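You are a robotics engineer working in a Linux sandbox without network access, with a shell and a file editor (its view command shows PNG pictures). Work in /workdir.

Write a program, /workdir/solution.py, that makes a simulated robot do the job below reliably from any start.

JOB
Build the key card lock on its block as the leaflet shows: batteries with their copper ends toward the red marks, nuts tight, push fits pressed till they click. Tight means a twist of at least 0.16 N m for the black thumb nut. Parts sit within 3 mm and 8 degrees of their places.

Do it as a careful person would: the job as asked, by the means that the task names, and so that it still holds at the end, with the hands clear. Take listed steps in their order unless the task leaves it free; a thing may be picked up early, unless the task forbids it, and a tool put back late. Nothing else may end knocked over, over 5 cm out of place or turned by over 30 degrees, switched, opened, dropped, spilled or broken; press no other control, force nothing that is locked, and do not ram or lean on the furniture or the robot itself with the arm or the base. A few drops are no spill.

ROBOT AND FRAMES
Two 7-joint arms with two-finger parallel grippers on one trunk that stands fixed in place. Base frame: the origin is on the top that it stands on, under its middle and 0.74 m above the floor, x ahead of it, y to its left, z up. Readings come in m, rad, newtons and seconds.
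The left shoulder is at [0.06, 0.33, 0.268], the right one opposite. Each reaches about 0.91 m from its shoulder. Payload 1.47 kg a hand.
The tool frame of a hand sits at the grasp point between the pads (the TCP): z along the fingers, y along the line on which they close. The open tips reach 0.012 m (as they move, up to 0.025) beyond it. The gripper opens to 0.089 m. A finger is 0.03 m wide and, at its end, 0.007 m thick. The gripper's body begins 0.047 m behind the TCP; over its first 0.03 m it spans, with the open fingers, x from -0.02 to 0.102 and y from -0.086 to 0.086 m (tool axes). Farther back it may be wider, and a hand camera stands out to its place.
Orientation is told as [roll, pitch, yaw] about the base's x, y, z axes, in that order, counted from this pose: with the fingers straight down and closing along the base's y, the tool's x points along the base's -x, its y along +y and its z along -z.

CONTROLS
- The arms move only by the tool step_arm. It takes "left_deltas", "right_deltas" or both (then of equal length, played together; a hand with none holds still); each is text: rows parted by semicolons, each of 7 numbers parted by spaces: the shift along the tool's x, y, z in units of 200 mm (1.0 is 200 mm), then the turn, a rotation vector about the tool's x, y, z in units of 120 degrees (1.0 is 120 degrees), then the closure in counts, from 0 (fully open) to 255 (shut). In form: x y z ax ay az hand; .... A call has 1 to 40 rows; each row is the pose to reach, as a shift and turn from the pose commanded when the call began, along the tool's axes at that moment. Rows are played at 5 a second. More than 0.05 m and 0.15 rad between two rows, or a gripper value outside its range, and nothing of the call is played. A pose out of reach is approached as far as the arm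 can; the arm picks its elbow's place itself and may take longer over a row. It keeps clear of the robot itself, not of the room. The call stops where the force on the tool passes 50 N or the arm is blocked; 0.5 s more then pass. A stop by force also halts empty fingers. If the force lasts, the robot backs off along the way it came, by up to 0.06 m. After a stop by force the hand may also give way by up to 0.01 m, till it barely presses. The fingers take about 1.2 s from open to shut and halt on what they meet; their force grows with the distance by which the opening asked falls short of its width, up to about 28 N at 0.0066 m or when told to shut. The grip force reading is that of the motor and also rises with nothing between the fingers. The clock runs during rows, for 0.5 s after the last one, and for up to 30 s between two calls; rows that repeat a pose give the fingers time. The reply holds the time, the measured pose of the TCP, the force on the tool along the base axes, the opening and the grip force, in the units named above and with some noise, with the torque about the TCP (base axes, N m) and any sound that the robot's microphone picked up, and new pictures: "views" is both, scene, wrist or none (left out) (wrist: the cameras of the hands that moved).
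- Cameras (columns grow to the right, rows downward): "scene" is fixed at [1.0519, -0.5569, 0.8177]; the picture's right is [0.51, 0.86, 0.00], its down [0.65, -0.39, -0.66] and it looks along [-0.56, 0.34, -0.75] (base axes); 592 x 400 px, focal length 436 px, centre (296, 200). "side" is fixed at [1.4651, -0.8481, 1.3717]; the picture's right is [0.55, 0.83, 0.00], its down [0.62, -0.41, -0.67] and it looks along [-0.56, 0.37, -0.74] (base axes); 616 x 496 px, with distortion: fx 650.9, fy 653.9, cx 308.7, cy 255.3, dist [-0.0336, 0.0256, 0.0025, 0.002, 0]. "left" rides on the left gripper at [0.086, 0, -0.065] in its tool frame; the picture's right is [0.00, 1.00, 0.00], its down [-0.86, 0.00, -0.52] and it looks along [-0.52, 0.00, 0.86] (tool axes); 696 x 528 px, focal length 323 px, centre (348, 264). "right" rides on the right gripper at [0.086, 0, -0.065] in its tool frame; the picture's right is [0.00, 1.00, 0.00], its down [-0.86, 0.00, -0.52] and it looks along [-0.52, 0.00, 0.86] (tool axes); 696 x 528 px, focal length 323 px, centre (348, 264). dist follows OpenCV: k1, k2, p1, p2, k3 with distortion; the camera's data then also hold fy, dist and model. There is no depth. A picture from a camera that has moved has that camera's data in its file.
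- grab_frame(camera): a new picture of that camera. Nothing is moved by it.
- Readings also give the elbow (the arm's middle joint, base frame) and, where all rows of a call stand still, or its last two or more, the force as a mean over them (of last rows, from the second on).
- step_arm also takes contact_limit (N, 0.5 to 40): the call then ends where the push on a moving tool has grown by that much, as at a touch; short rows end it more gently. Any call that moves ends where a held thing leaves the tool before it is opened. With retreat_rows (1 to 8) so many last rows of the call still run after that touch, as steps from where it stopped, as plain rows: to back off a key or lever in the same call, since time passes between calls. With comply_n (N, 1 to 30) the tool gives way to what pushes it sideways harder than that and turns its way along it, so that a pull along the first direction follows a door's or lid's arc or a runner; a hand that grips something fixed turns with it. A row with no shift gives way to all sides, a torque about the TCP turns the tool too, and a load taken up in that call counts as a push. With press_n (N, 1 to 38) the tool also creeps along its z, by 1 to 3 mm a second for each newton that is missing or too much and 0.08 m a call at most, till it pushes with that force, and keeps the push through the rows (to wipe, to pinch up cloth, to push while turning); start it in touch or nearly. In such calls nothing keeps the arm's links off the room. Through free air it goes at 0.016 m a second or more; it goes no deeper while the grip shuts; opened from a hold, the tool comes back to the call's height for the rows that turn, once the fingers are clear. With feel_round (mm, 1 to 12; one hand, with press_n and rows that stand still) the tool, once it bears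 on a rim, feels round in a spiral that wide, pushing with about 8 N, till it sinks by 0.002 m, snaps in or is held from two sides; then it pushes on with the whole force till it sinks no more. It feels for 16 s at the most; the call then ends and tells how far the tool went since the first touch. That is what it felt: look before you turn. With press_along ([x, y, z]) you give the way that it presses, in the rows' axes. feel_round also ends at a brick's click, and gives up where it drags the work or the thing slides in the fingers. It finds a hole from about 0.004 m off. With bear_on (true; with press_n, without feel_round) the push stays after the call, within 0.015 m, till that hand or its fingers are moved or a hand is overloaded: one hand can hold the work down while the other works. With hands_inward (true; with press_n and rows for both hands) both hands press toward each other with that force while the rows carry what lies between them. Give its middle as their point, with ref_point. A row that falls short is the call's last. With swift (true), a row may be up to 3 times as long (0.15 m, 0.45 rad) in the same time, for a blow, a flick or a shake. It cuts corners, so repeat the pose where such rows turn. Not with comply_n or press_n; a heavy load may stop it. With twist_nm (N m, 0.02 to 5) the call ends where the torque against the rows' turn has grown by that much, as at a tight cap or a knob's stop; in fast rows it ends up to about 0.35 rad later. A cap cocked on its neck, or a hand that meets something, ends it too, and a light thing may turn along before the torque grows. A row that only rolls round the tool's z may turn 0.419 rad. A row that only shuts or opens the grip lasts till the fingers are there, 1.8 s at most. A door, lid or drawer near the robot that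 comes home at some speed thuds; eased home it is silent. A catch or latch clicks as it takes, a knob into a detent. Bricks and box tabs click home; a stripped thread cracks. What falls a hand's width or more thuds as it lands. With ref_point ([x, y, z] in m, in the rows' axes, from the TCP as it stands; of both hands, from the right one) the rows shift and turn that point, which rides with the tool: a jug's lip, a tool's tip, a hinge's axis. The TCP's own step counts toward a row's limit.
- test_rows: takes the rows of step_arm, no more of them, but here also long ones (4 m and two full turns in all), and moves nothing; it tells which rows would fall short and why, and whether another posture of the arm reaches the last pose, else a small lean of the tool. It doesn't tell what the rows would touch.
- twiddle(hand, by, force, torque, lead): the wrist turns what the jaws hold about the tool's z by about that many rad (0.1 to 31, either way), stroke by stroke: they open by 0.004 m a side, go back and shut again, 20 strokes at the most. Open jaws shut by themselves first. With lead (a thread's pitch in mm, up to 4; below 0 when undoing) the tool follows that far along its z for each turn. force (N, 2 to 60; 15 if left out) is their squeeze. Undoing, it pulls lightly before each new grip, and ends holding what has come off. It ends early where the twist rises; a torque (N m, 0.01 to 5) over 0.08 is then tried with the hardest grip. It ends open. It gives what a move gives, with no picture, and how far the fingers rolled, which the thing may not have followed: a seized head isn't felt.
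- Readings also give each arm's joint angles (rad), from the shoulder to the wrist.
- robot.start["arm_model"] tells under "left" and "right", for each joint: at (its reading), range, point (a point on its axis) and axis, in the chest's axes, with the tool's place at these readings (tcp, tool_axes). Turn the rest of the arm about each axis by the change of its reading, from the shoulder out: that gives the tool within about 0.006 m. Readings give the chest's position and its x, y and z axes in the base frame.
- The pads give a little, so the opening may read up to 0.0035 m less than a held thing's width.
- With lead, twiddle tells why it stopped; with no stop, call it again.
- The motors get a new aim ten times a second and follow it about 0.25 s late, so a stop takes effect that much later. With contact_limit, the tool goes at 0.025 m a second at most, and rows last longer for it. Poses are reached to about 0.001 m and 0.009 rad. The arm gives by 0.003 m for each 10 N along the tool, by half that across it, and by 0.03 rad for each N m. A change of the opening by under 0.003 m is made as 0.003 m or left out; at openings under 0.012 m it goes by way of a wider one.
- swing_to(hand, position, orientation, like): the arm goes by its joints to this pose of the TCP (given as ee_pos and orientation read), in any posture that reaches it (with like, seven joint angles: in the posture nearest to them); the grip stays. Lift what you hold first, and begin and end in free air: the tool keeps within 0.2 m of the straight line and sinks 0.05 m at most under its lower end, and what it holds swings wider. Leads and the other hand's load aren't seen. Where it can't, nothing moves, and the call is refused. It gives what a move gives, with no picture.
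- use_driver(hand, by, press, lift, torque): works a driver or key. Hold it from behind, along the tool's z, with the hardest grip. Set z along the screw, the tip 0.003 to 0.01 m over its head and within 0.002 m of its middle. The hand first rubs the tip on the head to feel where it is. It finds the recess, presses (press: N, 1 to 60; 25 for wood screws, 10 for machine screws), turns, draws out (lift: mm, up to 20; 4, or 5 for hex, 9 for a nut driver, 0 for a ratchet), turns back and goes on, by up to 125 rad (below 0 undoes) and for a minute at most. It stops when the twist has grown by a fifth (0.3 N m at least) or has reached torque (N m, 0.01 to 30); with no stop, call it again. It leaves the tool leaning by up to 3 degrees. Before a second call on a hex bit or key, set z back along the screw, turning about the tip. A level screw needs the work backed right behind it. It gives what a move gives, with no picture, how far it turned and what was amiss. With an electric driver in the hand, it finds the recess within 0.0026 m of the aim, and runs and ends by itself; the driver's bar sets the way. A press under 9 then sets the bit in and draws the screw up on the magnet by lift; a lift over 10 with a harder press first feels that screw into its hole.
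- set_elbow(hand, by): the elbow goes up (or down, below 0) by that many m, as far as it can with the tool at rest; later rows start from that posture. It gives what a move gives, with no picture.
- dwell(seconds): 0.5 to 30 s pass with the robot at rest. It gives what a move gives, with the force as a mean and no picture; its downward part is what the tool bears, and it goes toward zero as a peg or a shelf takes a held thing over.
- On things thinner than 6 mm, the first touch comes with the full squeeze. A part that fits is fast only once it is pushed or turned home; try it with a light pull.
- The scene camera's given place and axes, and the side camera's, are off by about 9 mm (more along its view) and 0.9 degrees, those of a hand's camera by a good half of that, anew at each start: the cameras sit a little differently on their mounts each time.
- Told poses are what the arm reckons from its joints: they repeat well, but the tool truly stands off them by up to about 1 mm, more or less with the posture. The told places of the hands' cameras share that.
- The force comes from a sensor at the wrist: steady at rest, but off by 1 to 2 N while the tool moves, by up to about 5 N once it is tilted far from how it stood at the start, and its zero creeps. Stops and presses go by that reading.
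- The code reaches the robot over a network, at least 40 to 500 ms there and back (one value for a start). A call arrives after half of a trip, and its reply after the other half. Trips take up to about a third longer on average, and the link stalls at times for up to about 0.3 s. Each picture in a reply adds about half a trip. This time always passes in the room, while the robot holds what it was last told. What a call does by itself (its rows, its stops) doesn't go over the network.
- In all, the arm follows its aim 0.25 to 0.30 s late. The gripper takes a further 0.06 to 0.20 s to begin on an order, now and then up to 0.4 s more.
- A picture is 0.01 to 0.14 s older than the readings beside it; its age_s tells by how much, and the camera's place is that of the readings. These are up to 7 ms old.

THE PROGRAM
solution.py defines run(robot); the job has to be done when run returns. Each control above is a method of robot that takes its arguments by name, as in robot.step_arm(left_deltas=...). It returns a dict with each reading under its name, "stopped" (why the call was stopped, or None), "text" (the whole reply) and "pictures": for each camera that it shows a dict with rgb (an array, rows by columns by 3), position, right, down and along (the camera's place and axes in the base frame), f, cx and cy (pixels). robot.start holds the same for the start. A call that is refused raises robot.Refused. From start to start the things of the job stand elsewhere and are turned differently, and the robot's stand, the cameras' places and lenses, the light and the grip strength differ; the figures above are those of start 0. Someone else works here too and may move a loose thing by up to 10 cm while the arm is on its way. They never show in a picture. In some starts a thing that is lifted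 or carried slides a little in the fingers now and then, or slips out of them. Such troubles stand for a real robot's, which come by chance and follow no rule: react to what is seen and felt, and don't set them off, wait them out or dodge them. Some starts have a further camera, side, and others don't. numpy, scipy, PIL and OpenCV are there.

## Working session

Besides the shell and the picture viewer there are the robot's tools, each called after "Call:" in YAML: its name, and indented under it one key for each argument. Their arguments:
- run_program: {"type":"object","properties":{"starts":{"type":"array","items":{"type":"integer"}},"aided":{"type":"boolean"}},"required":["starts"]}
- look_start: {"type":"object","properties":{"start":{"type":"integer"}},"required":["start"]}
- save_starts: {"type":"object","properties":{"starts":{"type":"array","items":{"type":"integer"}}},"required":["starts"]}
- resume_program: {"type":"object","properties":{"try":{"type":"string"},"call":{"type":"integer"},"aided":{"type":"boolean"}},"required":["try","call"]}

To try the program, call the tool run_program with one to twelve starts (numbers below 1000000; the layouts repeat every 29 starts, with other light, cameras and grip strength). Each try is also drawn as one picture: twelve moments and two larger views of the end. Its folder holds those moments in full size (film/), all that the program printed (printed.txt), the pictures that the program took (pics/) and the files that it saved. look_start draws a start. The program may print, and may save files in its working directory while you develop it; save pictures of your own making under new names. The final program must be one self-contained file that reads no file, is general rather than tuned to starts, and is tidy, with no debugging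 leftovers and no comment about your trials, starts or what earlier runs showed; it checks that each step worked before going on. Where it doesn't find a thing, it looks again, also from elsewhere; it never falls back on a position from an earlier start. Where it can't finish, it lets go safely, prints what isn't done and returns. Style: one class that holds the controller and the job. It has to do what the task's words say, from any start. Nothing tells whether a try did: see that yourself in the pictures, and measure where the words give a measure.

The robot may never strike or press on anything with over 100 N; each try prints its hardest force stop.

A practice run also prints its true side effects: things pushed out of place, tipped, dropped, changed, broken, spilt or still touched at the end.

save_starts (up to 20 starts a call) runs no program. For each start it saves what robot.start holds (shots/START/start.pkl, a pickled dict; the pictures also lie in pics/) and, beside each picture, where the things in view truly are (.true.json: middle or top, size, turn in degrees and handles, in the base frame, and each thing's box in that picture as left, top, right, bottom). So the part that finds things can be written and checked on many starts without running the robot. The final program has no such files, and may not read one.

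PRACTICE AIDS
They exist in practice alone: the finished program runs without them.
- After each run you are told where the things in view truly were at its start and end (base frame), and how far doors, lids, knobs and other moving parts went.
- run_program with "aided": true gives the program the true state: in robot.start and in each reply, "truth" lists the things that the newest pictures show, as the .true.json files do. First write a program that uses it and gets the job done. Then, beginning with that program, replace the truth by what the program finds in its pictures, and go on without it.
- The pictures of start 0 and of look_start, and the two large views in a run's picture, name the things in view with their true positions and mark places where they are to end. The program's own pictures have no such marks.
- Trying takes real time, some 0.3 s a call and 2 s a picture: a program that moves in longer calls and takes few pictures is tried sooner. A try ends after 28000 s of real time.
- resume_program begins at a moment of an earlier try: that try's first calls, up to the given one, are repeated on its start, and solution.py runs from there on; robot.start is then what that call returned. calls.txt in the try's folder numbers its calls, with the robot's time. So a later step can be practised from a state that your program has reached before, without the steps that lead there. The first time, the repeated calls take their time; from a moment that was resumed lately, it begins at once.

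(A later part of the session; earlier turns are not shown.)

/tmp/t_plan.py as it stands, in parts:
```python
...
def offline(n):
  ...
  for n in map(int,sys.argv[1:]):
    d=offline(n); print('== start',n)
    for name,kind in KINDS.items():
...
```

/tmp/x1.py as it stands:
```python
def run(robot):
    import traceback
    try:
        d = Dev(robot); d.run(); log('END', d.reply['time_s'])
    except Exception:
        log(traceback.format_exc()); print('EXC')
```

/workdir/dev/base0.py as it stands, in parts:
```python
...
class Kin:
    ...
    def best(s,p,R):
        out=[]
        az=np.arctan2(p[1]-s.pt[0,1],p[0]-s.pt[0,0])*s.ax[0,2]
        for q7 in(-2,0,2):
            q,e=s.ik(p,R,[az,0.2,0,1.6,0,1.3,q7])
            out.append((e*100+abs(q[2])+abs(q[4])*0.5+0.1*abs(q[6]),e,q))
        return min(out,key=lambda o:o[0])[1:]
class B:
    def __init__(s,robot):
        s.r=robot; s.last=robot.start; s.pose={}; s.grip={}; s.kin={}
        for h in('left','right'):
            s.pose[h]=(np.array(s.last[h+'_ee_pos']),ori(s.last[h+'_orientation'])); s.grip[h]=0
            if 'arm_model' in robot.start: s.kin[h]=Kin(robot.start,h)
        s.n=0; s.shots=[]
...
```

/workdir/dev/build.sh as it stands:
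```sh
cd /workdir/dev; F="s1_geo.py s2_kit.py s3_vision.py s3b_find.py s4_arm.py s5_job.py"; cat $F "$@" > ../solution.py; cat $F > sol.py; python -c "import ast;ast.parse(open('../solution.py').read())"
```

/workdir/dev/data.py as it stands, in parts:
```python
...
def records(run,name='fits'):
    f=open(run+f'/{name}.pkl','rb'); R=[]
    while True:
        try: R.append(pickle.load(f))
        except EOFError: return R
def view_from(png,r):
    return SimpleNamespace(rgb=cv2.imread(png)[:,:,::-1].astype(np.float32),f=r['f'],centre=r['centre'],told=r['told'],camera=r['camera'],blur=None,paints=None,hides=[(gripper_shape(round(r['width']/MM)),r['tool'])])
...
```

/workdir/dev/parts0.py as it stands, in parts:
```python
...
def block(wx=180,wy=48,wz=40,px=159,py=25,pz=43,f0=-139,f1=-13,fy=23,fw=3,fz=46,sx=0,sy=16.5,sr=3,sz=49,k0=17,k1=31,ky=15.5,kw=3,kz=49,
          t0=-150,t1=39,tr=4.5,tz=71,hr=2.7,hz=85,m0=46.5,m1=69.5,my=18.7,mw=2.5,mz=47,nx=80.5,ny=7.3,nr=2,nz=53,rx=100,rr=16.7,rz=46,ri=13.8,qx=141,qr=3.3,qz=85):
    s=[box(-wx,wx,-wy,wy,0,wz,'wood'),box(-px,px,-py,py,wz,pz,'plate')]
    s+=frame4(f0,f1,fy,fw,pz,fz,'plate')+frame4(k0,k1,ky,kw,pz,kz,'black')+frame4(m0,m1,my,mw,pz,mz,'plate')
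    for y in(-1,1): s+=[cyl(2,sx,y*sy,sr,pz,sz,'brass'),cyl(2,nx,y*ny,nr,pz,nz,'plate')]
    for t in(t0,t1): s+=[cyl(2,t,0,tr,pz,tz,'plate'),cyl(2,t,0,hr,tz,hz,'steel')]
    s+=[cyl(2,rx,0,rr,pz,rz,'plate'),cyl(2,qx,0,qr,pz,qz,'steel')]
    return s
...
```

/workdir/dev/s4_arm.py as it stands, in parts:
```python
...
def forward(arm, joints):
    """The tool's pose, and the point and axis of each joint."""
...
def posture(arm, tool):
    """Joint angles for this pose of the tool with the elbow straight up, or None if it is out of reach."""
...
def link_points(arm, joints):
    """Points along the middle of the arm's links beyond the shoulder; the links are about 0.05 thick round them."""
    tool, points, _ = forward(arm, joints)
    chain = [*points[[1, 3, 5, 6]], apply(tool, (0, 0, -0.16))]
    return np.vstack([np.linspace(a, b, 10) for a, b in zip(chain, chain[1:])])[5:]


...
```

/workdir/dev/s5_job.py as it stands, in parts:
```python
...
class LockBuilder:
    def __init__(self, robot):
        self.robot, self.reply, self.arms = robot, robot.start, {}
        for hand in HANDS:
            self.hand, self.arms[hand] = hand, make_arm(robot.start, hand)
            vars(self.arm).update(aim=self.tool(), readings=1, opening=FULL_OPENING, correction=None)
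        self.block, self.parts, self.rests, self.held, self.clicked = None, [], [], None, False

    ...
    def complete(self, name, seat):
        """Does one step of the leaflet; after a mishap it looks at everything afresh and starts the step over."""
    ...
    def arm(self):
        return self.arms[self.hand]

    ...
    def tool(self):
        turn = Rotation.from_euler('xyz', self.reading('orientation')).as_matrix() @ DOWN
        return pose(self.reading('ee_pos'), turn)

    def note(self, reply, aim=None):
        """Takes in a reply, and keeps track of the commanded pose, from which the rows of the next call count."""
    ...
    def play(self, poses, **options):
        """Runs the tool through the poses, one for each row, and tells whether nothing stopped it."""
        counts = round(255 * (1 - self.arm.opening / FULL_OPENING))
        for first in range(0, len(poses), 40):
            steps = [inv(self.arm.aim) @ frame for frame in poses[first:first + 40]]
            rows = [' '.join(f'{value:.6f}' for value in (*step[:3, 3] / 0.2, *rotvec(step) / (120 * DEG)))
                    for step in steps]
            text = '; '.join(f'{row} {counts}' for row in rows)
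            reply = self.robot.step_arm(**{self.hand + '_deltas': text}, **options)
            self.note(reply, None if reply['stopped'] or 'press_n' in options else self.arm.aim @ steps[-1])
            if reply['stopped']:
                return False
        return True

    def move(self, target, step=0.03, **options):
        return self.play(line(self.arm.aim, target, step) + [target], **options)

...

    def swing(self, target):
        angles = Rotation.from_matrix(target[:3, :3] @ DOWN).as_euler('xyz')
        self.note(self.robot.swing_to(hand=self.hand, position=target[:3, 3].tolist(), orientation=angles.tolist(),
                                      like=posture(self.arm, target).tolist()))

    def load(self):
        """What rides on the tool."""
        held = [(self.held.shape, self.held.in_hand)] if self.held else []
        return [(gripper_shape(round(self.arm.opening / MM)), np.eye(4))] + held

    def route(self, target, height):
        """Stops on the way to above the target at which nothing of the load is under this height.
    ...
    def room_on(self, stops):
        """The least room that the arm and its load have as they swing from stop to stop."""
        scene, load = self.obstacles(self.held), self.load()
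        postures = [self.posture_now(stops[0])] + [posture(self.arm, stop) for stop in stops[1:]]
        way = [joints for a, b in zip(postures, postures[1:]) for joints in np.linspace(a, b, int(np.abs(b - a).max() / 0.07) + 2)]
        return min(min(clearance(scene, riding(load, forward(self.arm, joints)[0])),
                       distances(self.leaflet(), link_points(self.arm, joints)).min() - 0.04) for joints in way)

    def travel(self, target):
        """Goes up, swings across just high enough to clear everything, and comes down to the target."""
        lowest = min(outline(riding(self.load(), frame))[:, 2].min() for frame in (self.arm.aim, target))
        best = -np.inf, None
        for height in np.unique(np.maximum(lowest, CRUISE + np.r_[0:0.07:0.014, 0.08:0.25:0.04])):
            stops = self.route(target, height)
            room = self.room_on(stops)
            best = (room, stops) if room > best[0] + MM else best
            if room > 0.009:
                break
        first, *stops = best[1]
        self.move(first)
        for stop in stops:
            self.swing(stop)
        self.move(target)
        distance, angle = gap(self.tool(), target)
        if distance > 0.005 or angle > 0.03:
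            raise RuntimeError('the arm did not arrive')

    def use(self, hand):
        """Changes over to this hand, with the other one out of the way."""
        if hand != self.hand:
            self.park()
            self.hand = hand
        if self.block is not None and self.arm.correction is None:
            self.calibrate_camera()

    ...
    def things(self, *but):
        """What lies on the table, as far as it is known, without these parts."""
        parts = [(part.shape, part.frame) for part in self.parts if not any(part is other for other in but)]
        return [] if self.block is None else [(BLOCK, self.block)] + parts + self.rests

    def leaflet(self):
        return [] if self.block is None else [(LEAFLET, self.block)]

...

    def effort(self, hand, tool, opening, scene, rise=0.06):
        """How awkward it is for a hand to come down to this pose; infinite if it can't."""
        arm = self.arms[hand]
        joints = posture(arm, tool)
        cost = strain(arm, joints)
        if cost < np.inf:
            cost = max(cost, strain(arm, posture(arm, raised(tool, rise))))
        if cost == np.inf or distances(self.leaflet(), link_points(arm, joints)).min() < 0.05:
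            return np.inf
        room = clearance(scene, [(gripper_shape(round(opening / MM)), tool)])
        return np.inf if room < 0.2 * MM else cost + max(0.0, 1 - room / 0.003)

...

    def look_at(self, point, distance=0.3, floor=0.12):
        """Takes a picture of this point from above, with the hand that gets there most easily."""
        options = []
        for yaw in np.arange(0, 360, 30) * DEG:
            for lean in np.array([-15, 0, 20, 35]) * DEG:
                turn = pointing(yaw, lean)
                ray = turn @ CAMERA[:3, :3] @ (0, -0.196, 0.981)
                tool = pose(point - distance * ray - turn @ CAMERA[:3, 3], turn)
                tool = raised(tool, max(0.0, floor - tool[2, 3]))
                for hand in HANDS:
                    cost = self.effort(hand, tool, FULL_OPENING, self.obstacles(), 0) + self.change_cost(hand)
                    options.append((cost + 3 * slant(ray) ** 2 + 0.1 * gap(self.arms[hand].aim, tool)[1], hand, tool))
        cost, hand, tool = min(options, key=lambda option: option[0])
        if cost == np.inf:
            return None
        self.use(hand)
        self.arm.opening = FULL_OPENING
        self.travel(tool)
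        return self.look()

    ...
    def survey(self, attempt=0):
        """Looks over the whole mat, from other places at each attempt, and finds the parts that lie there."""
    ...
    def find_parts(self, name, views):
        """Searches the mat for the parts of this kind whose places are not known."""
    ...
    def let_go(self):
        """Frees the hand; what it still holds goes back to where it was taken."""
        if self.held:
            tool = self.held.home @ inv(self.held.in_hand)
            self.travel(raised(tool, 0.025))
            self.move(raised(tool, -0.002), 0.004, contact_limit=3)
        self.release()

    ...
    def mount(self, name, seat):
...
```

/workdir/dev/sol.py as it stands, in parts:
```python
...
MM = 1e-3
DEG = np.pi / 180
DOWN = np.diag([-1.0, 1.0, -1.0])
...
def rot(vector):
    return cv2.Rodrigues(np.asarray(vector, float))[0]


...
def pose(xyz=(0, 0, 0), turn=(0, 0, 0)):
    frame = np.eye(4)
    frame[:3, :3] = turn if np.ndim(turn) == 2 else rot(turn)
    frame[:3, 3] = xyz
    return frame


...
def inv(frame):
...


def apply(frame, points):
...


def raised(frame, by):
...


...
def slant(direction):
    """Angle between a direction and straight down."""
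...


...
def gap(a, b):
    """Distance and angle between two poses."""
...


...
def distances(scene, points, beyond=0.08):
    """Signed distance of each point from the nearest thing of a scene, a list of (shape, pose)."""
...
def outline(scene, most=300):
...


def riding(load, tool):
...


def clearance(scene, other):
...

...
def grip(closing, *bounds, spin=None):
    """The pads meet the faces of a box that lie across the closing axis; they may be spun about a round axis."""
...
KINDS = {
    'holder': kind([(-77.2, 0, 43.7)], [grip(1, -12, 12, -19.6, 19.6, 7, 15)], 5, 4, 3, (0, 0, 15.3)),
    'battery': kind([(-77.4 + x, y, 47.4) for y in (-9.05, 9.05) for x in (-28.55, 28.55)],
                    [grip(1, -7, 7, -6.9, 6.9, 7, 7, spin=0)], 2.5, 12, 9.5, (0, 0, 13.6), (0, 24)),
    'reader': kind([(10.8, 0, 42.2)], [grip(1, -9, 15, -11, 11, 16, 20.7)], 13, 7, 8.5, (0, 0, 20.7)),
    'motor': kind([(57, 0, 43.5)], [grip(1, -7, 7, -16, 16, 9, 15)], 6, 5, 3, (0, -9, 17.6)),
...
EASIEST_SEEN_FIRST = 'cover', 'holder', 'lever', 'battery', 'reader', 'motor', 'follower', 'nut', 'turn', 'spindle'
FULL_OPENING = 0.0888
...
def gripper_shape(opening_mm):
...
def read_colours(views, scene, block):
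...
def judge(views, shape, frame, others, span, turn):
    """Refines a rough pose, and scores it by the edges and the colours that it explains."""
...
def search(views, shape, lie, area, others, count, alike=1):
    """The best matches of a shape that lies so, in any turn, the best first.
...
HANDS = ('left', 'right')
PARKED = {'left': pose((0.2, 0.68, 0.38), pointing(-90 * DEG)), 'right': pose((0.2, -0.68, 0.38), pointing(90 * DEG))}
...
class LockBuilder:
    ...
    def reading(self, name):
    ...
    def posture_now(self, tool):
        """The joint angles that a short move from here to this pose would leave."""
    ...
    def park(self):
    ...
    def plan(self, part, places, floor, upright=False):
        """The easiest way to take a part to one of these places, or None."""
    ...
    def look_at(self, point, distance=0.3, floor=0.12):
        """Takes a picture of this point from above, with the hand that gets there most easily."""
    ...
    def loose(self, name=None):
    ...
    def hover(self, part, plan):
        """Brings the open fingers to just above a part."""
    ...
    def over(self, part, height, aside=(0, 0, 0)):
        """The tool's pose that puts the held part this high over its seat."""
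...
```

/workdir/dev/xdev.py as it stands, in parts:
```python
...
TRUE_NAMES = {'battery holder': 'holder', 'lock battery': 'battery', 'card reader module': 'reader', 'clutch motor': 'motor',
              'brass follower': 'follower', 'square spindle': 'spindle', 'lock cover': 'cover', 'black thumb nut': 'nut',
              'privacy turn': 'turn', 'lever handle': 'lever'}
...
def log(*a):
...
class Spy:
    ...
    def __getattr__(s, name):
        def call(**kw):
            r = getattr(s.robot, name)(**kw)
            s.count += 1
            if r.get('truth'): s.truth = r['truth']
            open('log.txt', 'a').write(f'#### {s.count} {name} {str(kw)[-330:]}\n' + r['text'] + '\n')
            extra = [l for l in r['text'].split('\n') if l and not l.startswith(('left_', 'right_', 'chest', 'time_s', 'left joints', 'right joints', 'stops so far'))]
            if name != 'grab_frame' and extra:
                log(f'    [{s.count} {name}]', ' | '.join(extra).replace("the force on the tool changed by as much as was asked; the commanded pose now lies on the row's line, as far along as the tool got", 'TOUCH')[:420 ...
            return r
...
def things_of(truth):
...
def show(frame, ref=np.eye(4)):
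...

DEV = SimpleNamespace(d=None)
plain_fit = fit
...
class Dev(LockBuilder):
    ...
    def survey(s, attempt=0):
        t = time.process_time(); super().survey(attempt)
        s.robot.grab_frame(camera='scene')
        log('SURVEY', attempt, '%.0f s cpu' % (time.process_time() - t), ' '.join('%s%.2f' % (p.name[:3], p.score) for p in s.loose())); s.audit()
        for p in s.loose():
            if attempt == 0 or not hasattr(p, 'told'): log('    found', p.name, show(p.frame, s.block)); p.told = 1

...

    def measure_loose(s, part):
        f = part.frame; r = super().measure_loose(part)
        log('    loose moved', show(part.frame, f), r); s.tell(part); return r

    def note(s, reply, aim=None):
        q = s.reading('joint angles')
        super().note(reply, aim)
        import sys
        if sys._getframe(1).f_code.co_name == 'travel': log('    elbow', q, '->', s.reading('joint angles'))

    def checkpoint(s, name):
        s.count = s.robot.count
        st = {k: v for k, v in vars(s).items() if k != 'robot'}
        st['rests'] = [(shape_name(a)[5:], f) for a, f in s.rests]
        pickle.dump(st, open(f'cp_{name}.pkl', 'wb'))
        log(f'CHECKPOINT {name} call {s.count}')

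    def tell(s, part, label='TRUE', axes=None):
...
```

```bash
cd /workdir && grep -h -A1 "meet the other" runs/020_start*/dev.txt | cut -c1-200 | head; grep -B22 "meet the other" runs/020_start{3,8}/log.txt | grep "joint angles" | cut -c1-200 | head -8
cat > /tmp/t7.py <<'EOF'
import sys; sys.argv=sys.argv[:1]
exec(open('/workdir/dev/t_plan.py').read())
import re
for n in (3,8):
    d=offline(n)
    for blk in open(f'/workdir/runs/020_start{n}/log.txt').read().split('####'):
        if 'meet the other' in blk:
            q={h:np.array(eval(re.search(h+r'_joint angles: (.*)',blk).group(1))) for h in HANDS}
            P={h:link_points(d.arms[h],q[h]) for h in HANDS}
            T=forward(d.arms['left'],q['left'])[0]
            g=outline([(gripper_shape(88),T)])
            R=np.vstack([P['right'],np.linspace(d.arms['right'].points[0]*(1,1,0),P['right'][0],20)])
            D=np.linalg.norm(P['left'][:,None]-R,axis=2); i,j=np.unravel_index(D.argmin(),D.shape)
            print(n,'tool',show(T),'links %.3f'%D.min(),P['left'][i],R[j],'gripper %.3f'%np.linalg.norm(g[:,None]-R,axis=2).min())
print(d.arms['right'].points)
EOF
python /tmp/t7.py
```

```text
    [149 step_arm] left hand out of reach, approached as far as the arm can: row 4 (row 4: the arm would meet the other arm; short by 0.006 m and 0.0 rad)
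    [150 set_elbow] left hand out of reach, approached as far as the arm can: row 1
--
    [163 step_arm] left hand out of reach, approached as far as the arm can: row 9 (row 9: the arm would meet the other arm; short by 0.017 m and 0.0 rad)
    [164 set_elbow] left hand out of reach, approached as far as the arm can: row 1
--
    [168 step_arm] left hand out of reach, approached as far as the arm can: row 1 (row 1: the arm would meet the other arm; short by 0.008 m and 0.0 rad)
    [169 step_arm] left hand out of reach, approached as far as the arm can: row 1 (row 1: the arm would meet the other arm; short by 0.025 m and 0.07 rad)
    [170 set_elbow] left hand out of reach, approached as far as the arm can: row 1
--
runs/020_start3/log.txt-right_joint angles: [-0.653, -0.361, -0.421, 1.93, -0.141, 1.543, 0.517]
runs/020_start3/log.txt-left_joint angles: [-1.206, -0.04, 2.539, 2.121, -0.33, 0.773, 1.028]
runs/020_start8/log.txt-right_joint angles: [-0.829, -0.335, -0.279, 1.922, -0.094, 1.545, 0.473]
runs/020_start8/log.txt-left_joint angles: [-1.429, -0.518, 2.628, 1.726, 0.298, 0.974, -1.918]
runs/020_start8/log.txt-right_joint angles: [-0.829, -0.335, -0.279, 1.922, -0.094, 1.545, 0.473]
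runs/020_start8/log.txt-left_joint angles: [-1.623, -0.48, 2.861, 1.73, 0.159, 0.955, -1.829]
runs/020_start8/log.txt-right_joint angles: [-0.829, -0.335, -0.279, 1.922, -0.094, 1.545, 0.473]
runs/020_start8/log.txt-left_joint angles: [-1.623, -0.48, 2.861, 1.73, 0.159, 0.955, -1.829]
3 tool (220.84 -167.07 216.40 | 166.66 -44.38 29.25) links 0.230 [ 0.17 -0.14  0.37] [ 0.03 -0.32  0.36] gripper 0.142
8 tool (226.15 -222.71 122.64 | -12.30 179.53 -0.16) links 0.206 [ 0.23 -0.22  0.27] [ 0.04 -0.32  0.27] gripper 0.101
8 tool (225.61 -222.53 121.84 | 12.26 -179.49 -0.07) links 0.206 [ 0.23 -0.22  0.27] [ 0.04 -0.32  0.27] gripper 0.101
8 tool (225.61 -222.53 121.84 | 12.26 -179.49 -0.07) links 0.206 [ 0.23 -0.22  0.27] [ 0.04 -0.32  0.27] gripper 0.101
8 tool (225.61 -222.53 121.84 | 12.26 -179.49 -0.07) links 0.206 [ 0.23 -0.22  0.27] [ 0.04 -0.32  0.27] gripper 0.101
8 tool (225.61 -222.53 121.84 | 12.26 -179.49 -0.07) links 0.206 [ 0.23 -0.22  0.27] [ 0.04 -0.32  0.27] gripper 0.101
[[ 0.06 -0.33  0.27]
 [ 0.06 -0.33  0.27]
 [-0.02 -0.21  0.52]
 [ 0.03 -0.22  0.54]
 [ 0.35 -0.34  0.54]
 [ 0.35 -0.34  0.54]
 [ 0.42 -0.37  0.44]]
```

```bash
cd /workdir/dev && cat > /tmp/ed.py <<'EOF'
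def sub(f,a,b,n=1):
    f='/workdir/dev/'+f
    s=open(f).read(); assert s.count(a)>=1,(f,a); assert n!=1 or s.count(a)==1,('many',f,a); open(f,'w').write(s.replace(a,b))
def between(f,a,b,new):
    f='/workdir/dev/'+f
    s=open(f).read(); i=s.index(a); j=s.index(b,i+1) if b else len(s); open(f,'w').write(s[:i]+new+s[j:])
EOF
cp /tmp/ed.py ed.py; python - <<'EOF'
from ed import *
J='s5_job.py'
sub(J,"""        return min(min(clearance(scene, riding(load, forward(self.arm, joints)[0])),
                       distances(self.leaflet(), link_points(self.arm, joints)).min() - 0.04) for joints in way)
""","""        return min(min(clearance(scene, riding(load, forward(self.arm, joints)[0])),
                       self.elbow_room(self.arm, joints) + 0.02) for joints in way)
""")
sub(J,"""        if cost == np.inf or distances(self.leaflet(), link_points(arm, joints)).min() < 0.05:
            return np.inf
""","""        if cost == np.inf or self.elbow_room(arm, joints) < 0:
            return np.inf
        cost += 3 * sum(gap(tool, barred)[0] < 0.1 and gap(tool, barred)[1] < 0.2 for barred in arm.barred)
""")
sub(J,"""    def effort(self, hand""",'''    def elbow_room(self, arm, joints):
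        """How far an arm's links stay from the leaflet and from the room round the other arm's shoulder."""
        links = link_points(arm, joints)
        across = np.linalg.norm((links - arm.points[0] * (1, -1, 1))[:, :2], axis=1).min()
        return min(distances(self.leaflet(), links).min() - 0.05, across - 0.25)

    def effort(self, hand''')
sub(J,"opening=FULL_OPENING, correction=None)","opening=FULL_OPENING, correction=None, barred=[])")
between(J,"        first, *stops = best[1]","    def use(self",'''        first, *stops = best[1]
        arrived = self.move(first) and all(map(self.swing, stops)) and self.move(target)
        if not arrived or gap(self.tool(), target)[0] > 0.005 or gap(self.tool(), target)[1] > 0.03:
            self.arm.barred.append(target)
            raise RuntimeError('the arm did not arrive')

''')
between(J,"    def swing(self","    def load(self",'''    def swing(self, target):
        """Goes to a pose by the joints' shortest way, ending with the elbow up, and tells whether that worked."""
        angles = Rotation.from_matrix(target[:3, :3] @ DOWN).as_euler('xyz')
        try:
            self.note(self.robot.swing_to(hand=self.hand, position=target[:3, 3].tolist(), orientation=angles.tolist(),
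                                          like=posture(self.arm, target).tolist()))
        except self.robot.Refused:
            return False
        return not self.reply['stopped']

''')
sub(J,"""            if reply['stopped']:
                return False
        return True""","""            if reply['stopped'] or 'out of reach' in reply['text']:
                return False
        return True""")
EOF
sh build.sh; cd ..; (python dev/t_plan.py 1 2 3 5 6 7 8 9 10 11 > /tmp/p1.txt &  python dev/t_plan.py 12 13 14 16 21 22 24 25 28 > /tmp/p2.txt; wait); cat /tmp/p1.txt /tmp/p2.txt | awk '/^==/{printf "\n%s:", $3} /^PLAN/{printf " %s%s:%s/%s", substr($2,1,3), toupper(substr($3,1,1)), $5, $7}' | cut -c1-130
cat > /tmp/t7.py <<'EOF'
import sys; sys.argv=sys.argv[:1]
exec(open('/workdir/dev/t_plan.py').read())
for n in range(29):
    if n==15: continue
    d=offline(n); print(n,show(d.block),[(p.name[0],round(np.linalg.norm((p.frame[:3,3]-d.arms['right'].points[0])[:2]),3), round(p.frame[0,3],2)) for p in d.parts if p.name in('battery','holder')])
EOF
python /tmp/t7.py | sed 's/np.float64//g'
```

```text
1: holR:1.34/8/8 batR:1.95/0/0 batR:1.07/0/0 batR:2.68/15/15 batR:3.31/15/15 reaR:0.09/0/0 motR:0.59/0/0 folR:1.41/23/23 spiR:0.46
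2: holR:1.31/8/8 batR:1.94/0/0 batR:1.06/0/0 batR:2.71/15/15 batR:3.76/15/15 reaR:0.05/0/0 motR:0.59/0/0 folR:1.41/23/23 spiR:0.52
3: holR:1.24/8/8 batR:1.93/0/0 batR:1.00/0/0 batR:1.50/8/8 batR:3.91/15/15 reaR:0.01/0/0 motR:0.59/0/0 folR:1.58/23/23 spiR:0.81/2
5: holR:2.55/15/15 batR:2.06/0/0 batR:1.48/8/8 batR:3.66/22/22 batR:5.00/23/23 reaR:0.18/0/0 motR:0.59/0/0 folR:1.16/7/7 spiR:0.24
6: holR:2.55/15/15 batR:2.50/8/8 batR:1.49/8/8 batR:3.84/22/22 batR:6.41/30/30 reaR:0.18/0/0 motR:0.59/0/0 folR:1.08/7/7 spiR:0.24
7: holR:2.55/15/15 batR:2.05/0/0 batR:1.47/8/8 batR:3.64/22/22 batR:4.83/23/23 reaR:0.19/0/0 motR:0.59/0/0 folR:1.17/15/15 spiR:0.
8: holR:1.35/8/8 batR:1.95/0/0 batR:1.08/0/0 batR:2.68/15/15 batR:4.73/23/23 reaR:0.10/0/0 motR:0.59/0/0 folR:1.39/15/15 spiR:0.46
9: holR:2.33/0/0 batR:1.59/0/0 batR:0.65/0/0 batR:0.48/0/0 batR:1.46/0/0 reaR:1.05/7/7 motL:1.92/7/7 folL:0.75/0/0 spiL:0.00/0/0 c
10: holR:2.55/15/15 batR:2.07/0/0 batR:1.48/8/8 batR:3.67/22/22 batR:5.04/23/23 reaR:0.19/0/0 motR:0.59/0/0 folR:1.12/7/7 spiR:0.2
11: holR:2.54/15/15 batR:2.05/0/0 batR:1.47/8/8 batR:3.64/22/22 batR:4.85/23/23 reaR:0.19/0/0 motR:0.59/0/0 folR:1.17/15/15 spiR:0
12: holR:2.51/15/15 batR:2.03/0/0 batR:1.44/8/8 batR:3.67/22/22 batR:5.15/23/23 reaR:0.14/0/0 motR:0.59/0/0 folR:1.17/15/15 spiR:0
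13: holR:1.34/8/8 batR:2.00/0/0 batR:1.11/0/0 batR:2.77/15/15 batR:5.23/23/23 reaR:0.08/0/0 motR:0.59/0/0 folR:1.26/15/15 spiR:0.4
14: holR:2.51/15/15 batR:2.02/0/0 batR:1.44/8/8 batR:3.65/22/22 batR:5.02/23/23 reaR:0.15/0/0 motR:0.59/0/0 folR:1.17/15/15 spiR:0
16: holR:2.50/15/15 batR:2.03/0/0 batR:1.44/8/8 batR:3.79/22/22 batR:5.29/23/23 reaR:0.13/0/0 motR:0.59/0/0 folR:1.17/15/15 spiR:0
21: holR:1.28/8/8 batR:1.94/0/0 batR:1.04/0/0 batR:2.71/15/15 batR:3.96/15/15 reaR:0.01/0/0 motR:0.59/0/0 folR:1.41/23/23 spiR:0.6
22: holL:1.68/15/15 batL:3.01/8/8 batL:1.05/7/7 batL:3.28/22/22 batL:4.93/23/23 reaL:0.01/0/0 motL:0.59/0/0 folL:1.73/8/8 spiL:0.6
24: holR:1.26/8/8 batR:1.95/0/0 batR:1.03/0/0 batR:2.69/15/15 batR:3.96/15/15 reaR:0.01/0/0 motR:0.59/0/0 folR:1.44/23/23 spiR:0.7
25: holR:2.50/15/15 batR:1.91/0/0 batR:1.07/0/0 batR:1.49/8/8 batR:3.30/15/15 reaR:0.17/0/0 motR:0.59/0/0 folR:1.28/15/15 spiR:0.3
28: holR:2.52/15/15 batR:2.00/0/0 batR:1.44/8/8 batR:2.72/15/15 batR:4.48/23/23 reaR:0.17/0/0 motR:0.59/0/0 folR:1.17/15/15 spiR:0
0 (581.00 -98.00 8.00 | 0.00 0.00 8.00) [('h', (0.264), (0.32)), ('b', (0.252), (0.26)), ('b', (0.329), (0.34)), ('b', (0.23), (0.27)), ('b', (0.312), (0.35))]
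1 (526.00 -96.00 8.00 | 0.00 0.00 9.00) [('h', (0.212), (0.27)), ('b', (0.21), (0.2)), ('b', (0.283), (0.29)), ('b', (0.182), (0.21)), ('b', (0.262), (0.3))]
2 (574.00 -222.00 8.00 | 0.00 0.00 -4.00) [('h', (0.221), (0.28)), ('b', (0.209), (0.24)), ('b', (0.284), (0.33)), ('b', (0.185), (0.24)), ('b', (0.267), (0.32))]
3 (555.00 -109.00 8.00 | 0.00 0.00 10.00) [('h', (0.243), (0.3)), ('b', (0.221), (0.23)), ('b', (0.299), (0.32)), ('b', (0.201), (0.24)), ('b', (0.285), (0.33))]
4 (559.00 -105.00 8.00 | 0.00 0.00 7.00) [('h', (0.238), (0.3)), ('b', (0.234), (0.23)), ('b', (0.308), (0.32)), ('b', (0.208), (0.24)), ('b', (0.288), (0.33))]
5 (537.00 -228.00 8.00 | 0.00 0.00 -5.00) [('h', (0.182), (0.24)), ('b', (0.177), (0.21)), ('b', (0.249), (0.29)), ('b', (0.148), (0.2)), ('b', (0.229), (0.29))]
6 (535.00 -253.00 8.00 | 0.00 0.00 -6.00) [('h', (0.182), (0.24)), ('b', (0.165), (0.2)), ('b', (0.24), (0.29)), ('b', (0.141), (0.2)), ('b', (0.223), (0.28))]
7 (548.00 -289.00 8.00 | 0.00 0.00 -13.00) [('h', (0.182), (0.24)), ('b', (0.182), (0.22)), ('b', (0.252), (0.3)), ('b', (0.151), (0.21)), ('b', (0.231), (0.29))]
8 (526.00 -101.00 8.00 | 0.00 0.00 8.00) [('h', (0.209), (0.27)), ('b', (0.21), (0.2)), ('b', (0.281), (0.29)), ('b', (0.181), (0.21)), ('b', (0.26), (0.29))]
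9 (528.00 159.00 8.00 | 0.00 0.00 81.00) [('h', (0.606), (0.64)), ('b', (0.473), (0.51)), ('b', (0.518), (0.52)), ('b', (0.522), (0.56)), ('b', (0.563), (0.57))]
10 (537.00 -238.00 8.00 | 0.00 0.00 -6.00) [('h', (0.181), (0.24)), ('b', (0.175), (0.21)), ('b', (0.247), (0.29)), ('b', (0.146), (0.2)), ('b', (0.227), (0.28))]
11 (524.00 -173.00 8.00 | 0.00 0.00 1.00) [('h', (0.183), (0.24)), ('b', (0.181), (0.19)), ('b', (0.252), (0.28)), ('b', (0.151), (0.2)), ('b', (0.231), (0.28))]
12 (546.00 -224.00 8.00 | 0.00 0.00 -4.00) [('h', (0.194), (0.25)), ('b', (0.184), (0.21)), ('b', (0.257), (0.3)), ('b', (0.157), (0.21)), ('b', (0.239), (0.3))]
13 (552.00 -199.00 8.00 | 0.00 0.00 1.00) [('h', (0.212), (0.27)), ('b', (0.188), (0.22)), ('b', (0.266), (0.31)), ('b', (0.168), (0.22)), ('b', (0.252), (0.31))]
14 (535.00 -177.00 8.00 | 0.00 0.00 1.00) [('h', (0.193), (0.25)), ('b', (0.187), (0.21)), ('b', (0.259), (0.29)), ('b', (0.159), (0.21)), ('b', (0.24), (0.29))]
16 (538.00 -189.00 8.00 | 0.00 0.00 1.00) [('h', (0.197), (0.26)), ('b', (0.182), (0.21)), ('b', (0.257), (0.29)), ('b', (0.158), (0.21)), ('b', (0.24), (0.29))]
17 (544.00 -107.00 8.00 | 0.00 0.00 4.00) [('h', (0.217), (0.27)), ('b', (0.232), (0.22)), ('b', (0.299), (0.3)), ('b', (0.198), (0.22)), ('b', (0.274), (0.31))]
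18 (545.00 -61.00 8.00 | 0.00 0.00 13.00) [('h', (0.249), (0.3)), ('b', (0.237), (0.23)), ('b', (0.313), (0.31)), ('b', (0.214), (0.24)), ('b', (0.296), (0.32))]
19 (560.00 -79.00 8.00 | 0.00 0.00 12.00) [('h', (0.257), (0.31)), ('b', (0.239), (0.24)), ('b', (0.316), (0.33)), ('b', (0.219), (0.25)), ('b', (0.302), (0.34))]
20 (486.00 -204.00 8.00 | 0.00 0.00 96.00) [('h', (0.627), (0.67)), ('b', (0.529), (0.55)), ('b', (0.494), (0.54)), ('b', (0.578), (0.6)), ('b', (0.546), (0.59))]
21 (544.00 -118.00 8.00 | 0.00 0.00 10.00) [('h', (0.231), (0.29)), ('b', (0.207), (0.22)), ('b', (0.285), (0.31)), ('b', (0.188), (0.23)), ('b', (0.272), (0.32))]
22 (474.00 83.00 8.00 | 0.00 0.00 164.00) [('h', (0.877), (0.79)), ('b', (0.819), (0.8)), ('b', (0.757), (0.72)), ('b', (0.856), (0.81)), ('b', (0.796), (0.73))]
23 (570.00 -108.00 8.00 | 0.00 0.00 7.00) [('h', (0.249), (0.31)), ('b', (0.24), (0.25)), ('b', (0.315), (0.33)), ('b', (0.216), (0.25)), ('b', (0.297), (0.34))]
24 (576.00 -198.00 8.00 | 0.00 0.00 1.00) [('h', (0.236), (0.29)), ('b', (0.21), (0.25)), ('b', (0.289), (0.33)), ('b', (0.192), (0.25)), ('b', (0.276), (0.33))]
25 (531.00 -110.00 8.00 | 0.00 0.00 1.00) [('h', (0.198), (0.25)), ('b', (0.233), (0.2)), ('b', (0.293), (0.29)), ('b', (0.192), (0.2)), ('b', (0.263), (0.29))]
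26 (614.00 -240.00 8.00 | 0.00 0.00 -7.00) [('h', (0.255), (0.31)), ('b', (0.244), (0.28)), ('b', (0.32), (0.37)), ('b', (0.221), (0.28)), ('b', (0.303), (0.36))]
27 (586.00 -146.00 8.00 | 0.00 0.00 5.00) [('h', (0.256), (0.32)), ('b', (0.236), (0.26)), ('b', (0.314), (0.34)), ('b', (0.217), (0.26)), ('b', (0.3), (0.35))]
28 (533.00 -165.00 8.00 | 0.00 0.00 0.00) [('h', (0.189), (0.25)), ('b', (0.197), (0.2)), ('b', (0.265), (0.29)), ('b', (0.164), (0.2)), ('b', (0.242), (0.29))]
```

```bash
cd /workdir/dev && cat > t_travel.py <<'EOF'
import sys; args=sys.argv[1:]; sys.argv=sys.argv[:1]
exec(open('/workdir/dev/t_plan.py').read())
class Fake(Dev):
    def put(s,T,q=None):
        q=s.posture_now(T) if q is None else q
        s.reply=dict(s.reply); h=s.hand
        s.reply[h+'_ee_pos']=T[:3,3]; s.reply[h+'_orientation']=Rotation.from_matrix(T[:3,:3]@DOWN).as_euler('xyz'); s.reply[h+'_joint angles']=q; s.arm.aim=T
        if s.held: s.held.frame=T@s.held.in_hand
        return True
    def play(s,poses,**k): return s.put(poses[-1])
    def swing(s,T):
        a,b=s.reading('joint angles'),posture(s.arm,T)
        s.hs+=[outline(riding(s.load(),forward(s.arm,q)[0]))[:,2].min() for q in np.linspace(a,b,12)]; s.n+=1
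        return s.put(T,b)
    def room_on(s,stops):
        r=super().room_on(stops); s.rooms.append(r); return r
    def travel(s,T):
        s.hs=[]; s.rooms=[]; s.n=0; t=time.time(); super().travel(T)
        print('   travel',sys._getframe(1).f_code.co_name,s.hand,'held' if s.held else '','n',s.n,'z %.0f..%.0f'%(min(s.hs)/MM,max(s.hs)/MM),'rooms',(np.array(s.rooms)/MM).round(),'%.1fs'%(time.time()-t),'q',s.reading('joint angles'), 'BAD' if max(s.rooms)<0.004 else '')
    def look(s): return None
for n in map(int,args):
    d=offline(n); d.__class__=Fake; print('== start',n); h=d.hand
    for d.hand in HANDS: d.put(PARKED[d.hand],posture(d.arm,PARKED[d.hand])); d.arm.correction=np.eye(4)
    d.hand=h
    for x in np.linspace(-.3,.3,5): d.look_at(apply(d.block,(x,-.1,0)))
    for name,kind in KINDS.items():
        for seat in kind.seats:
            part=min(d.loose(name),key=lambda part: gap(part.frame,d.block@seat)[0]); c=part.shape.centre
            p=d.plan(part,[d.block@seat@pose(c,t)@pose(-c) for t in kind.alike],(d.block@seat)[2,3]+kind.floor,upright=name=='nut')
            part.goal=inv(d.block)@p.place; d.hover(part,p); d.put(part.frame@p.grasp); d.arm.opening=p.grip.width
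            part.in_hand=inv(p.grasp); d.held=part; d.put(raised(d.arm.aim,.022))
            d.travel(d.over(part, part.kind.entry + 0.012, (0, -0.11 if part.name == 'cover' else 0, 0))); d.put(d.over(part,0))
            d.held=None; part.seat=part.goal; d.arm.opening=0.06; d.put(raised(d.arm.aim,.04))
    d.park()
EOF
python t_travel.py 6 | cut -c1-200
```

```text
== start 6
   travel look_at right  n 1 z 201..368 rooms [34.] 0.1s q [ 0.74 -0.91  0.    2.76 -0.26  1.53  2.35] 
   travel look_at right  n 1 z 201..209 rooms [34.] 0.0s q [ 0.38 -0.41  0.    2.48 -0.34  1.23  2.1 ] 
   travel look_at right  n 1 z 201..209 rooms [50.] 0.0s q [ 0.23  0.05  0.    2.02 -0.37  1.17  1.97] 
   travel look_at right  n 1 z 201..209 rooms [50.] 0.0s q [ 0.16  0.55  0.    1.34 -0.36  1.32  1.83] 
   travel look_at right  n 1 z 197..201 rooms [50.] 0.0s q [ 0.01  0.64  0.    1.27 -0.22  0.94  0.64] 
PLAN holder right cost 2.55 lean 15/15 x-axis [ 0.97  0.   -0.26] tip [-1.55  0.    9.09] 0.1 s at 0 s
   travel hover right  n 1 z 68..193 rooms [47.] 0.1s q [-0.21 -0.59  0.    2.95 -0.05  1.04 -0.14] 
   travel <module> right held n 2 z 96..120 rooms [-4. -2. 10.] 0.2s q [0.17 0.18 0.   2.18 0.08 1.03 0.23] 
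PLAN battery right cost 2.50 lean 8/8 x-axis [0.99 0.   0.13] tip [ 4.36 -0.    4.55] 0.4 s at 0 s
   travel hover right  n 1 z 82..105 rooms [ 2. 11.] 0.2s q [ 0.28 -0.5   0.    2.9   0.06  0.86 -2.8 ] 
   travel <module> right held n 1 z 110..110 rooms [-4. -3.  3. 17.] 0.8s q [ 0.22 -0.18  0.    2.65 -0.08  0.55  0.4 ] 
PLAN battery right cost 1.49 lean 8/8 x-axis [ 0.99  0.   -0.13] tip [-4.36 -0.    4.55] 0.3 s at 0 s
   travel hover right  n 1 z 82..98 rooms [ 9. 10.] 0.1s q [ 0.07 -0.57  0.    2.95  0.03  0.89  0.15] 
   travel <module> right held n 1 z 68..93 rooms [13.] 0.1s q [0.16 0.13 0.   2.23 0.04 0.91 0.23] 
PLAN battery right cost 3.84 lean 22/22 x-axis [-0.92 -0.    0.38] tip [-7.04  0.    8.29] 0.4 s at 0 s
   travel hover right  n 1 z 82..106 rooms [ 5. 13.] 0.2s q [ 0.31 -0.58  0.    2.94  0.17  1.14 -2.82] 
   travel <module> right held n 1 z 96..120 rooms [-1. -0. 11.] 0.2s q [ 0.19  0.18  0.    2.15  0.12  1.19 -2.91] 
PLAN battery right cost 6.41 lean 30/30 x-axis [0.87 0.   0.5 ] tip [ 6.31  0.   10.07] 0.4 s at 0 s
   travel hover right  n 1 z 68..100 rooms [10.] 0.0s q [ 0.06 -0.46  0.    2.88  0.09  1.24 -3.03] 
   travel <module> right held n 2 z 56..81 rooms [11.] 0.3s q [ 0.12 -0.08  0.    2.66 -1.14  0.12  1.33] 
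PLAN reader right cost 0.18 lean 0/0 x-axis [ 1.  0. -0.] tip [ 3.   0.  13.1] 0.0 s at 0 s
   travel hover right  n 1 z 68..99 rooms [25.] 0.1s q [-0.33 -0.2   0.    2.69 -0.    0.65 -0.22] 
   travel <module> right held n 2 z 110..119 rooms [ 6.  6.  8. 19.] 0.2s q [ 0.15  0.24  0.    2.11 -0.    0.79  0.26] 
PLAN motor right cost 0.59 lean 0/0 x-axis [ 1.  0. -0.] tip [-0.  0.  6.] 0.0 s at 0 s
   travel hover right  n 1 z 68..106 rooms [17.] 0.1s q [-0.28  0.04  0.    2.44 -0.    0.67 -1.4 ] 
   travel <module> right held n 1 z 110..115 rooms [-3. -1.  6. 18.] 0.4s q [ 0.13  0.37  0.    1.94 -0.    0.83  0.24] 
PLAN follower right cost 1.08 lean 7/7 x-axis [0.99 0.   0.13] tip [11.49  0.    6.47] 0.1 s at 0 s
   travel hover right  n 1 z 68..99 rooms [16.] 0.1s q [ 0.04  0.98  0.    0.97 -0.07  1.07  0.53] 
   travel <module> right held n 1 z 110..116 rooms [-3. -5.  8. 22.] 0.2s q [ 0.12  0.44  0.    1.86 -0.04  0.71  0.26] 
PLAN spindle right cost 0.24 lean 7/7 x-axis [0.99 0.   0.13] tip [ 2.46  0.   29.98] 0.1 s at 0 s
   travel hover right  n 1 z 110..114 rooms [ 4.  6.  9. 23.] 0.2s q [-0.09  0.89  0.    1.14 -0.    0.98  0.02] 
   travel <module> right held n 1 z 96..101 rooms [ 9.  8. 12.] 0.1s q [ 0.12  0.37  0.    1.88 -0.04  0.77  0.26] 
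PLAN cover right cost 0.00 lean 0/0 x-axis [ 1.  0. -0.] tip [-0.  0. 11.] 0.0 s at 0 s
   travel hover right  n 1 z 68..127 rooms [11.] 0.0s q [-0.08  0.2   0.    2.24 -0.    0.7   0.02] 
   travel <module> right held n 1 z 68..115 rooms [44.] 0.0s q [-0.07  0.08  0.    2.19 -0.    0.87  0.03] 
PLAN nut right cost 0.25 lean 0/0 x-axis [ 0.26  0.97 -0.  ] tip [-0. -0.  3.] 0.4 s at 0 s
   travel hover right  n 1 z 82..97 rooms [ 7. 10.] 0.2s q [-0.25  0.27  0.    2.12 -0.    0.75 -1.46] 
   travel <module> right held n 2 z 68..106 rooms [12.] 0.1s q [ 0.28 -0.3   0.    2.64 -0.    0.8  -0.93] 
PLAN nut right cost 0.14 lean 0/0 x-axis [-0.5  -0.87 -0.  ] tip [0. 0. 3.] 0.2 s at 0 s
   travel hover right  n 1 z 68..129 rooms [31.] 0.2s q [-0.24  0.45  0.    1.85 -0.    0.84  1.96] 
   travel <module> right held n 1 z 68..105 rooms [12.] 0.0s q [ 0.14  0.27  0.    1.98 -0.    0.89  2.34] 
PLAN turn right cost 0.23 lean 0/0 x-axis [ 1.  0. -0.] tip [-0.   0.  10.5] 0.0 s at 0 s
   travel hover right  n 1 z 68..125 rooms [21.] 0.1s q [-0.22  0.66  0.    1.5  -0.    0.98 -0.64] 
   travel <module> right held n 1 z 68..103 rooms [10.] 0.1s q [ 0.1   0.57  0.    1.51 -0.    1.06  0.21] 
PLAN lever right cost 1.11 lean 31/31 x-axis [-0.07 -0.99  0.11] tip [  4.46 -28.17  25.27] 0.2 s at 0 s
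   travel hover right  n 1 z 68..134 rooms [18.] 0.1s q [ 0.01  0.87  0.    1.32 -0.41  0.48  2.04] 
   travel <module> right held n 1 z 68..116 rooms [10.] 0.1s q [ 0.09  0.17  0.    2.21 -0.71  0.35  2.42] 
   travel park right  n 1 z 132..359 rooms [19.] 0.1s q [-1.19 -0.33  0.    1.93 -0.    1.53  0.38] 
```

```bash
cd /workdir/dev && python - <<'EOF'
from ed import *
J='s5_job.py'
sub(J,'''    def look_at(self, point, distance=0.3, floor=0.12):
        """Takes a picture of this point from above, with the hand that gets there most easily."""''','''    def look_at(self, point, distance=0.3, floor=0.12, tilt=(0, 0, 0)):
        """Takes a picture of this point from above, or tilted so, with the hand that gets there most easily."""''')
sub(J,"""                    options.append((cost + 3 * slant(ray) ** 2 + 0.1 * gap(self.arms[hand].aim, tool)[1], hand, tool))""",
"""                    cost += 3 * slant(ray @ rot(tilt)) ** 2 + 0.1 * gap(self.arms[hand].aim, tool)[1]
                    options.append((cost, hand, tool))""")
X='xdev.py'
sub(X,"    def measure_loose(s, part):","""    def complete(s, name, seat):
        for attempt in (1, 2, 3):
            try: return s.mount(name, seat)
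            except RuntimeError as e:
                try:
                    s.let_go(); s.closeups(); s.survey(attempt)
                except RuntimeError as e: log('RECOVERY failed', e)
                if not s.loose(name): break
        log('SKIP', name)

    def closeups(s):
        for t in list(things_of(s.robot.truth)):
            n = TRUE_NAMES.get(t['name'])
            if n and not any(p.name == n and np.linalg.norm(np.array(t['centre']) - apply(p.frame, p.shape.centre)) < 0.006 for p in s.parts) and tuple(np.round(t['centre'], 2)) not in DONE:
                DONE.add(tuple(np.round(t['centre'], 2))); log('CLOSEUPS', n, s.robot.count)
                for a in (0, 2.1, 4.2): s.look_at(np.array(t['centre']), 0.18, 0.125, (0.6 * np.cos(a), 0.6 * np.sin(a), 0))

    def still_there(s, part):
        view, others = s.look(), s.things(part)
        read_colours([view], others, s.block)
        match = judge([view], part.shape, part.frame, others, 0.004, 6 * DEG)
        log('    STILL', part.name, 'share %.2f score %.2f' % (match.share, match.score), show(match.frame, part.frame)); s.tell(part, 'BEFORE', s.tool())
        return any(TRUE_NAMES.get(t['name']) == part.name and np.linalg.norm(np.array(t['centre']) - apply(part.frame, part.shape.centre)) < 0.005 for t in things_of(s.robot.truth))

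    def measure_loose(s, part):""")
sub(X,"DEV = SimpleNamespace(d=None)","DEV, DONE = SimpleNamespace(d=None), set()")
between(X,"    def note(s, reply","    def checkpoint","")
sub(X,"""            r = getattr(s.robot, name)(**kw)
""","""            try: r = getattr(s.robot, name)(**kw)
            except s.Refused as e:
                log('    REFUSED', name, e, str(kw)[:300]); raise
""")
sub(X,"""        s.robot.grab_frame(camera='scene')
        log('SURVEY', attempt, '%.0f s cpu' % (time.process_time() - t),""","""        s.robot.grab_frame(camera='scene')
        import resource
        log('SURVEY', attempt, '%.0f s cpu' % (time.process_time() - t), resource.getrusage(resource.RUSAGE_SELF).ru_maxrss // 1000, 'MB',""")
EOF
sh build.sh xdev.py /tmp/x1.py; (python t_travel.py 9 20 > /tmp/p1.txt & python t_travel.py 22 7 26 > /tmp/p2.txt; wait); grep -h "==\|BAD\|Error\|z [0-9]*\.\.[2-9][0-9][0-9]" /tmp/p1.txt /tmp/p2.txt | grep -v look_at | cut -c1-200
cat > /tmp/t8.py <<'EOF'
exec(open('/workdir/dev/data.py').read())
import resource
run='/workdir/runs/020_start3'; R=[r for r in records(run,'views') if r['who']=='look_at'][1:6]
views=[view_from(f"{run}/v{r['call']:03d}.png",r) for r in R]
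d=LockBuilder.__new__(LockBuilder); d.block=R[0]['block']; d.parts=[]; d.rests=[]
print(resource.getrusage(resource.RUSAGE_SELF).ru_maxrss//1000)
for n in EASIEST_SEEN_FIRST:
    t=time.process_time(); w=time.time(); d.find_parts(n,views); print(n,'%.1f %.1f'%(time.process_time()-t,time.time()-w),[round(p.score,2) for p in d.loose(n)],resource.getrusage(resource.RUSAGE_SELF).ru_maxrss//1000)
EOF
python /tmp/t8.py
```

```text
== start 9
   travel park left  n 1 z 201..368 rooms [50.] 0.0s q [-1.19 -0.33  0.    1.93 -0.    1.53  0.38] 
   travel hover right  n 1 z 68..358 rooms [46.] 0.1s q [ 0.31  0.6   0.    1.61 -0.    0.93 -1.18] 
   travel park right  n 1 z 107..359 rooms [36.] 0.1s q [-1.19 -0.33  0.    1.94 -0.    1.53  0.38] 
   travel hover left  n 1 z 68..357 rooms [43.] 0.0s q [ 0.37  0.88  0.    1.16  0.02  0.97 -0.14] 
   travel park left  n 1 z 151..359 rooms [21.] 0.0s q [-1.19 -0.33  0.    1.93 -0.    1.53  0.38] 
== start 20
   travel park right  n 1 z 151..359 rooms [34.] 0.1s q [-1.19 -0.33  0.    1.94  0.    1.53  0.38] 
== start 22
   travel hover left  n 1 z 68..227 rooms [47.] 0.1s q [ 0.24  0.95  0.    1.09 -0.01  0.84  0.03] 
   travel park left  n 1 z 138..359 rooms [25.] 0.1s q [-1.19 -0.33  0.    1.94  0.    1.53  0.38] 
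== start 7
   travel park right  n 1 z 133..359 rooms [20.] 0.1s q [-1.19 -0.33  0.    1.94  0.    1.53  0.38] 
== start 26
   travel park right  n 1 z 126..359 rooms [13.] 0.1s q [-1.19 -0.33  0.    1.93 -0.    1.53  0.38] 
112
cover 4.9 4.8 [np.float64(1.53)] 216
holder 3.2 3.2 [np.float64(1.45)] 216
lever 1.4 1.4 [np.float64(0.99)] 216
battery 5.7 5.7 [np.float64(1.57), np.float64(1.51), np.float64(1.5), np.float64(1.46)] 216
reader 3.1 3.1 [np.float64(1.11)] 216
motor 2.1 2.1 [np.float64(1.38)] 216
follower 1.8 1.8 [np.float64(1.48)] 216
nut 0.4 0.4 [np.float64(1.76), np.float64(1.74)] 216
turn 0.8 0.8 [np.float64(1.46)] 216
spindle 0.6 0.6 [np.float64(1.19)] 216
```

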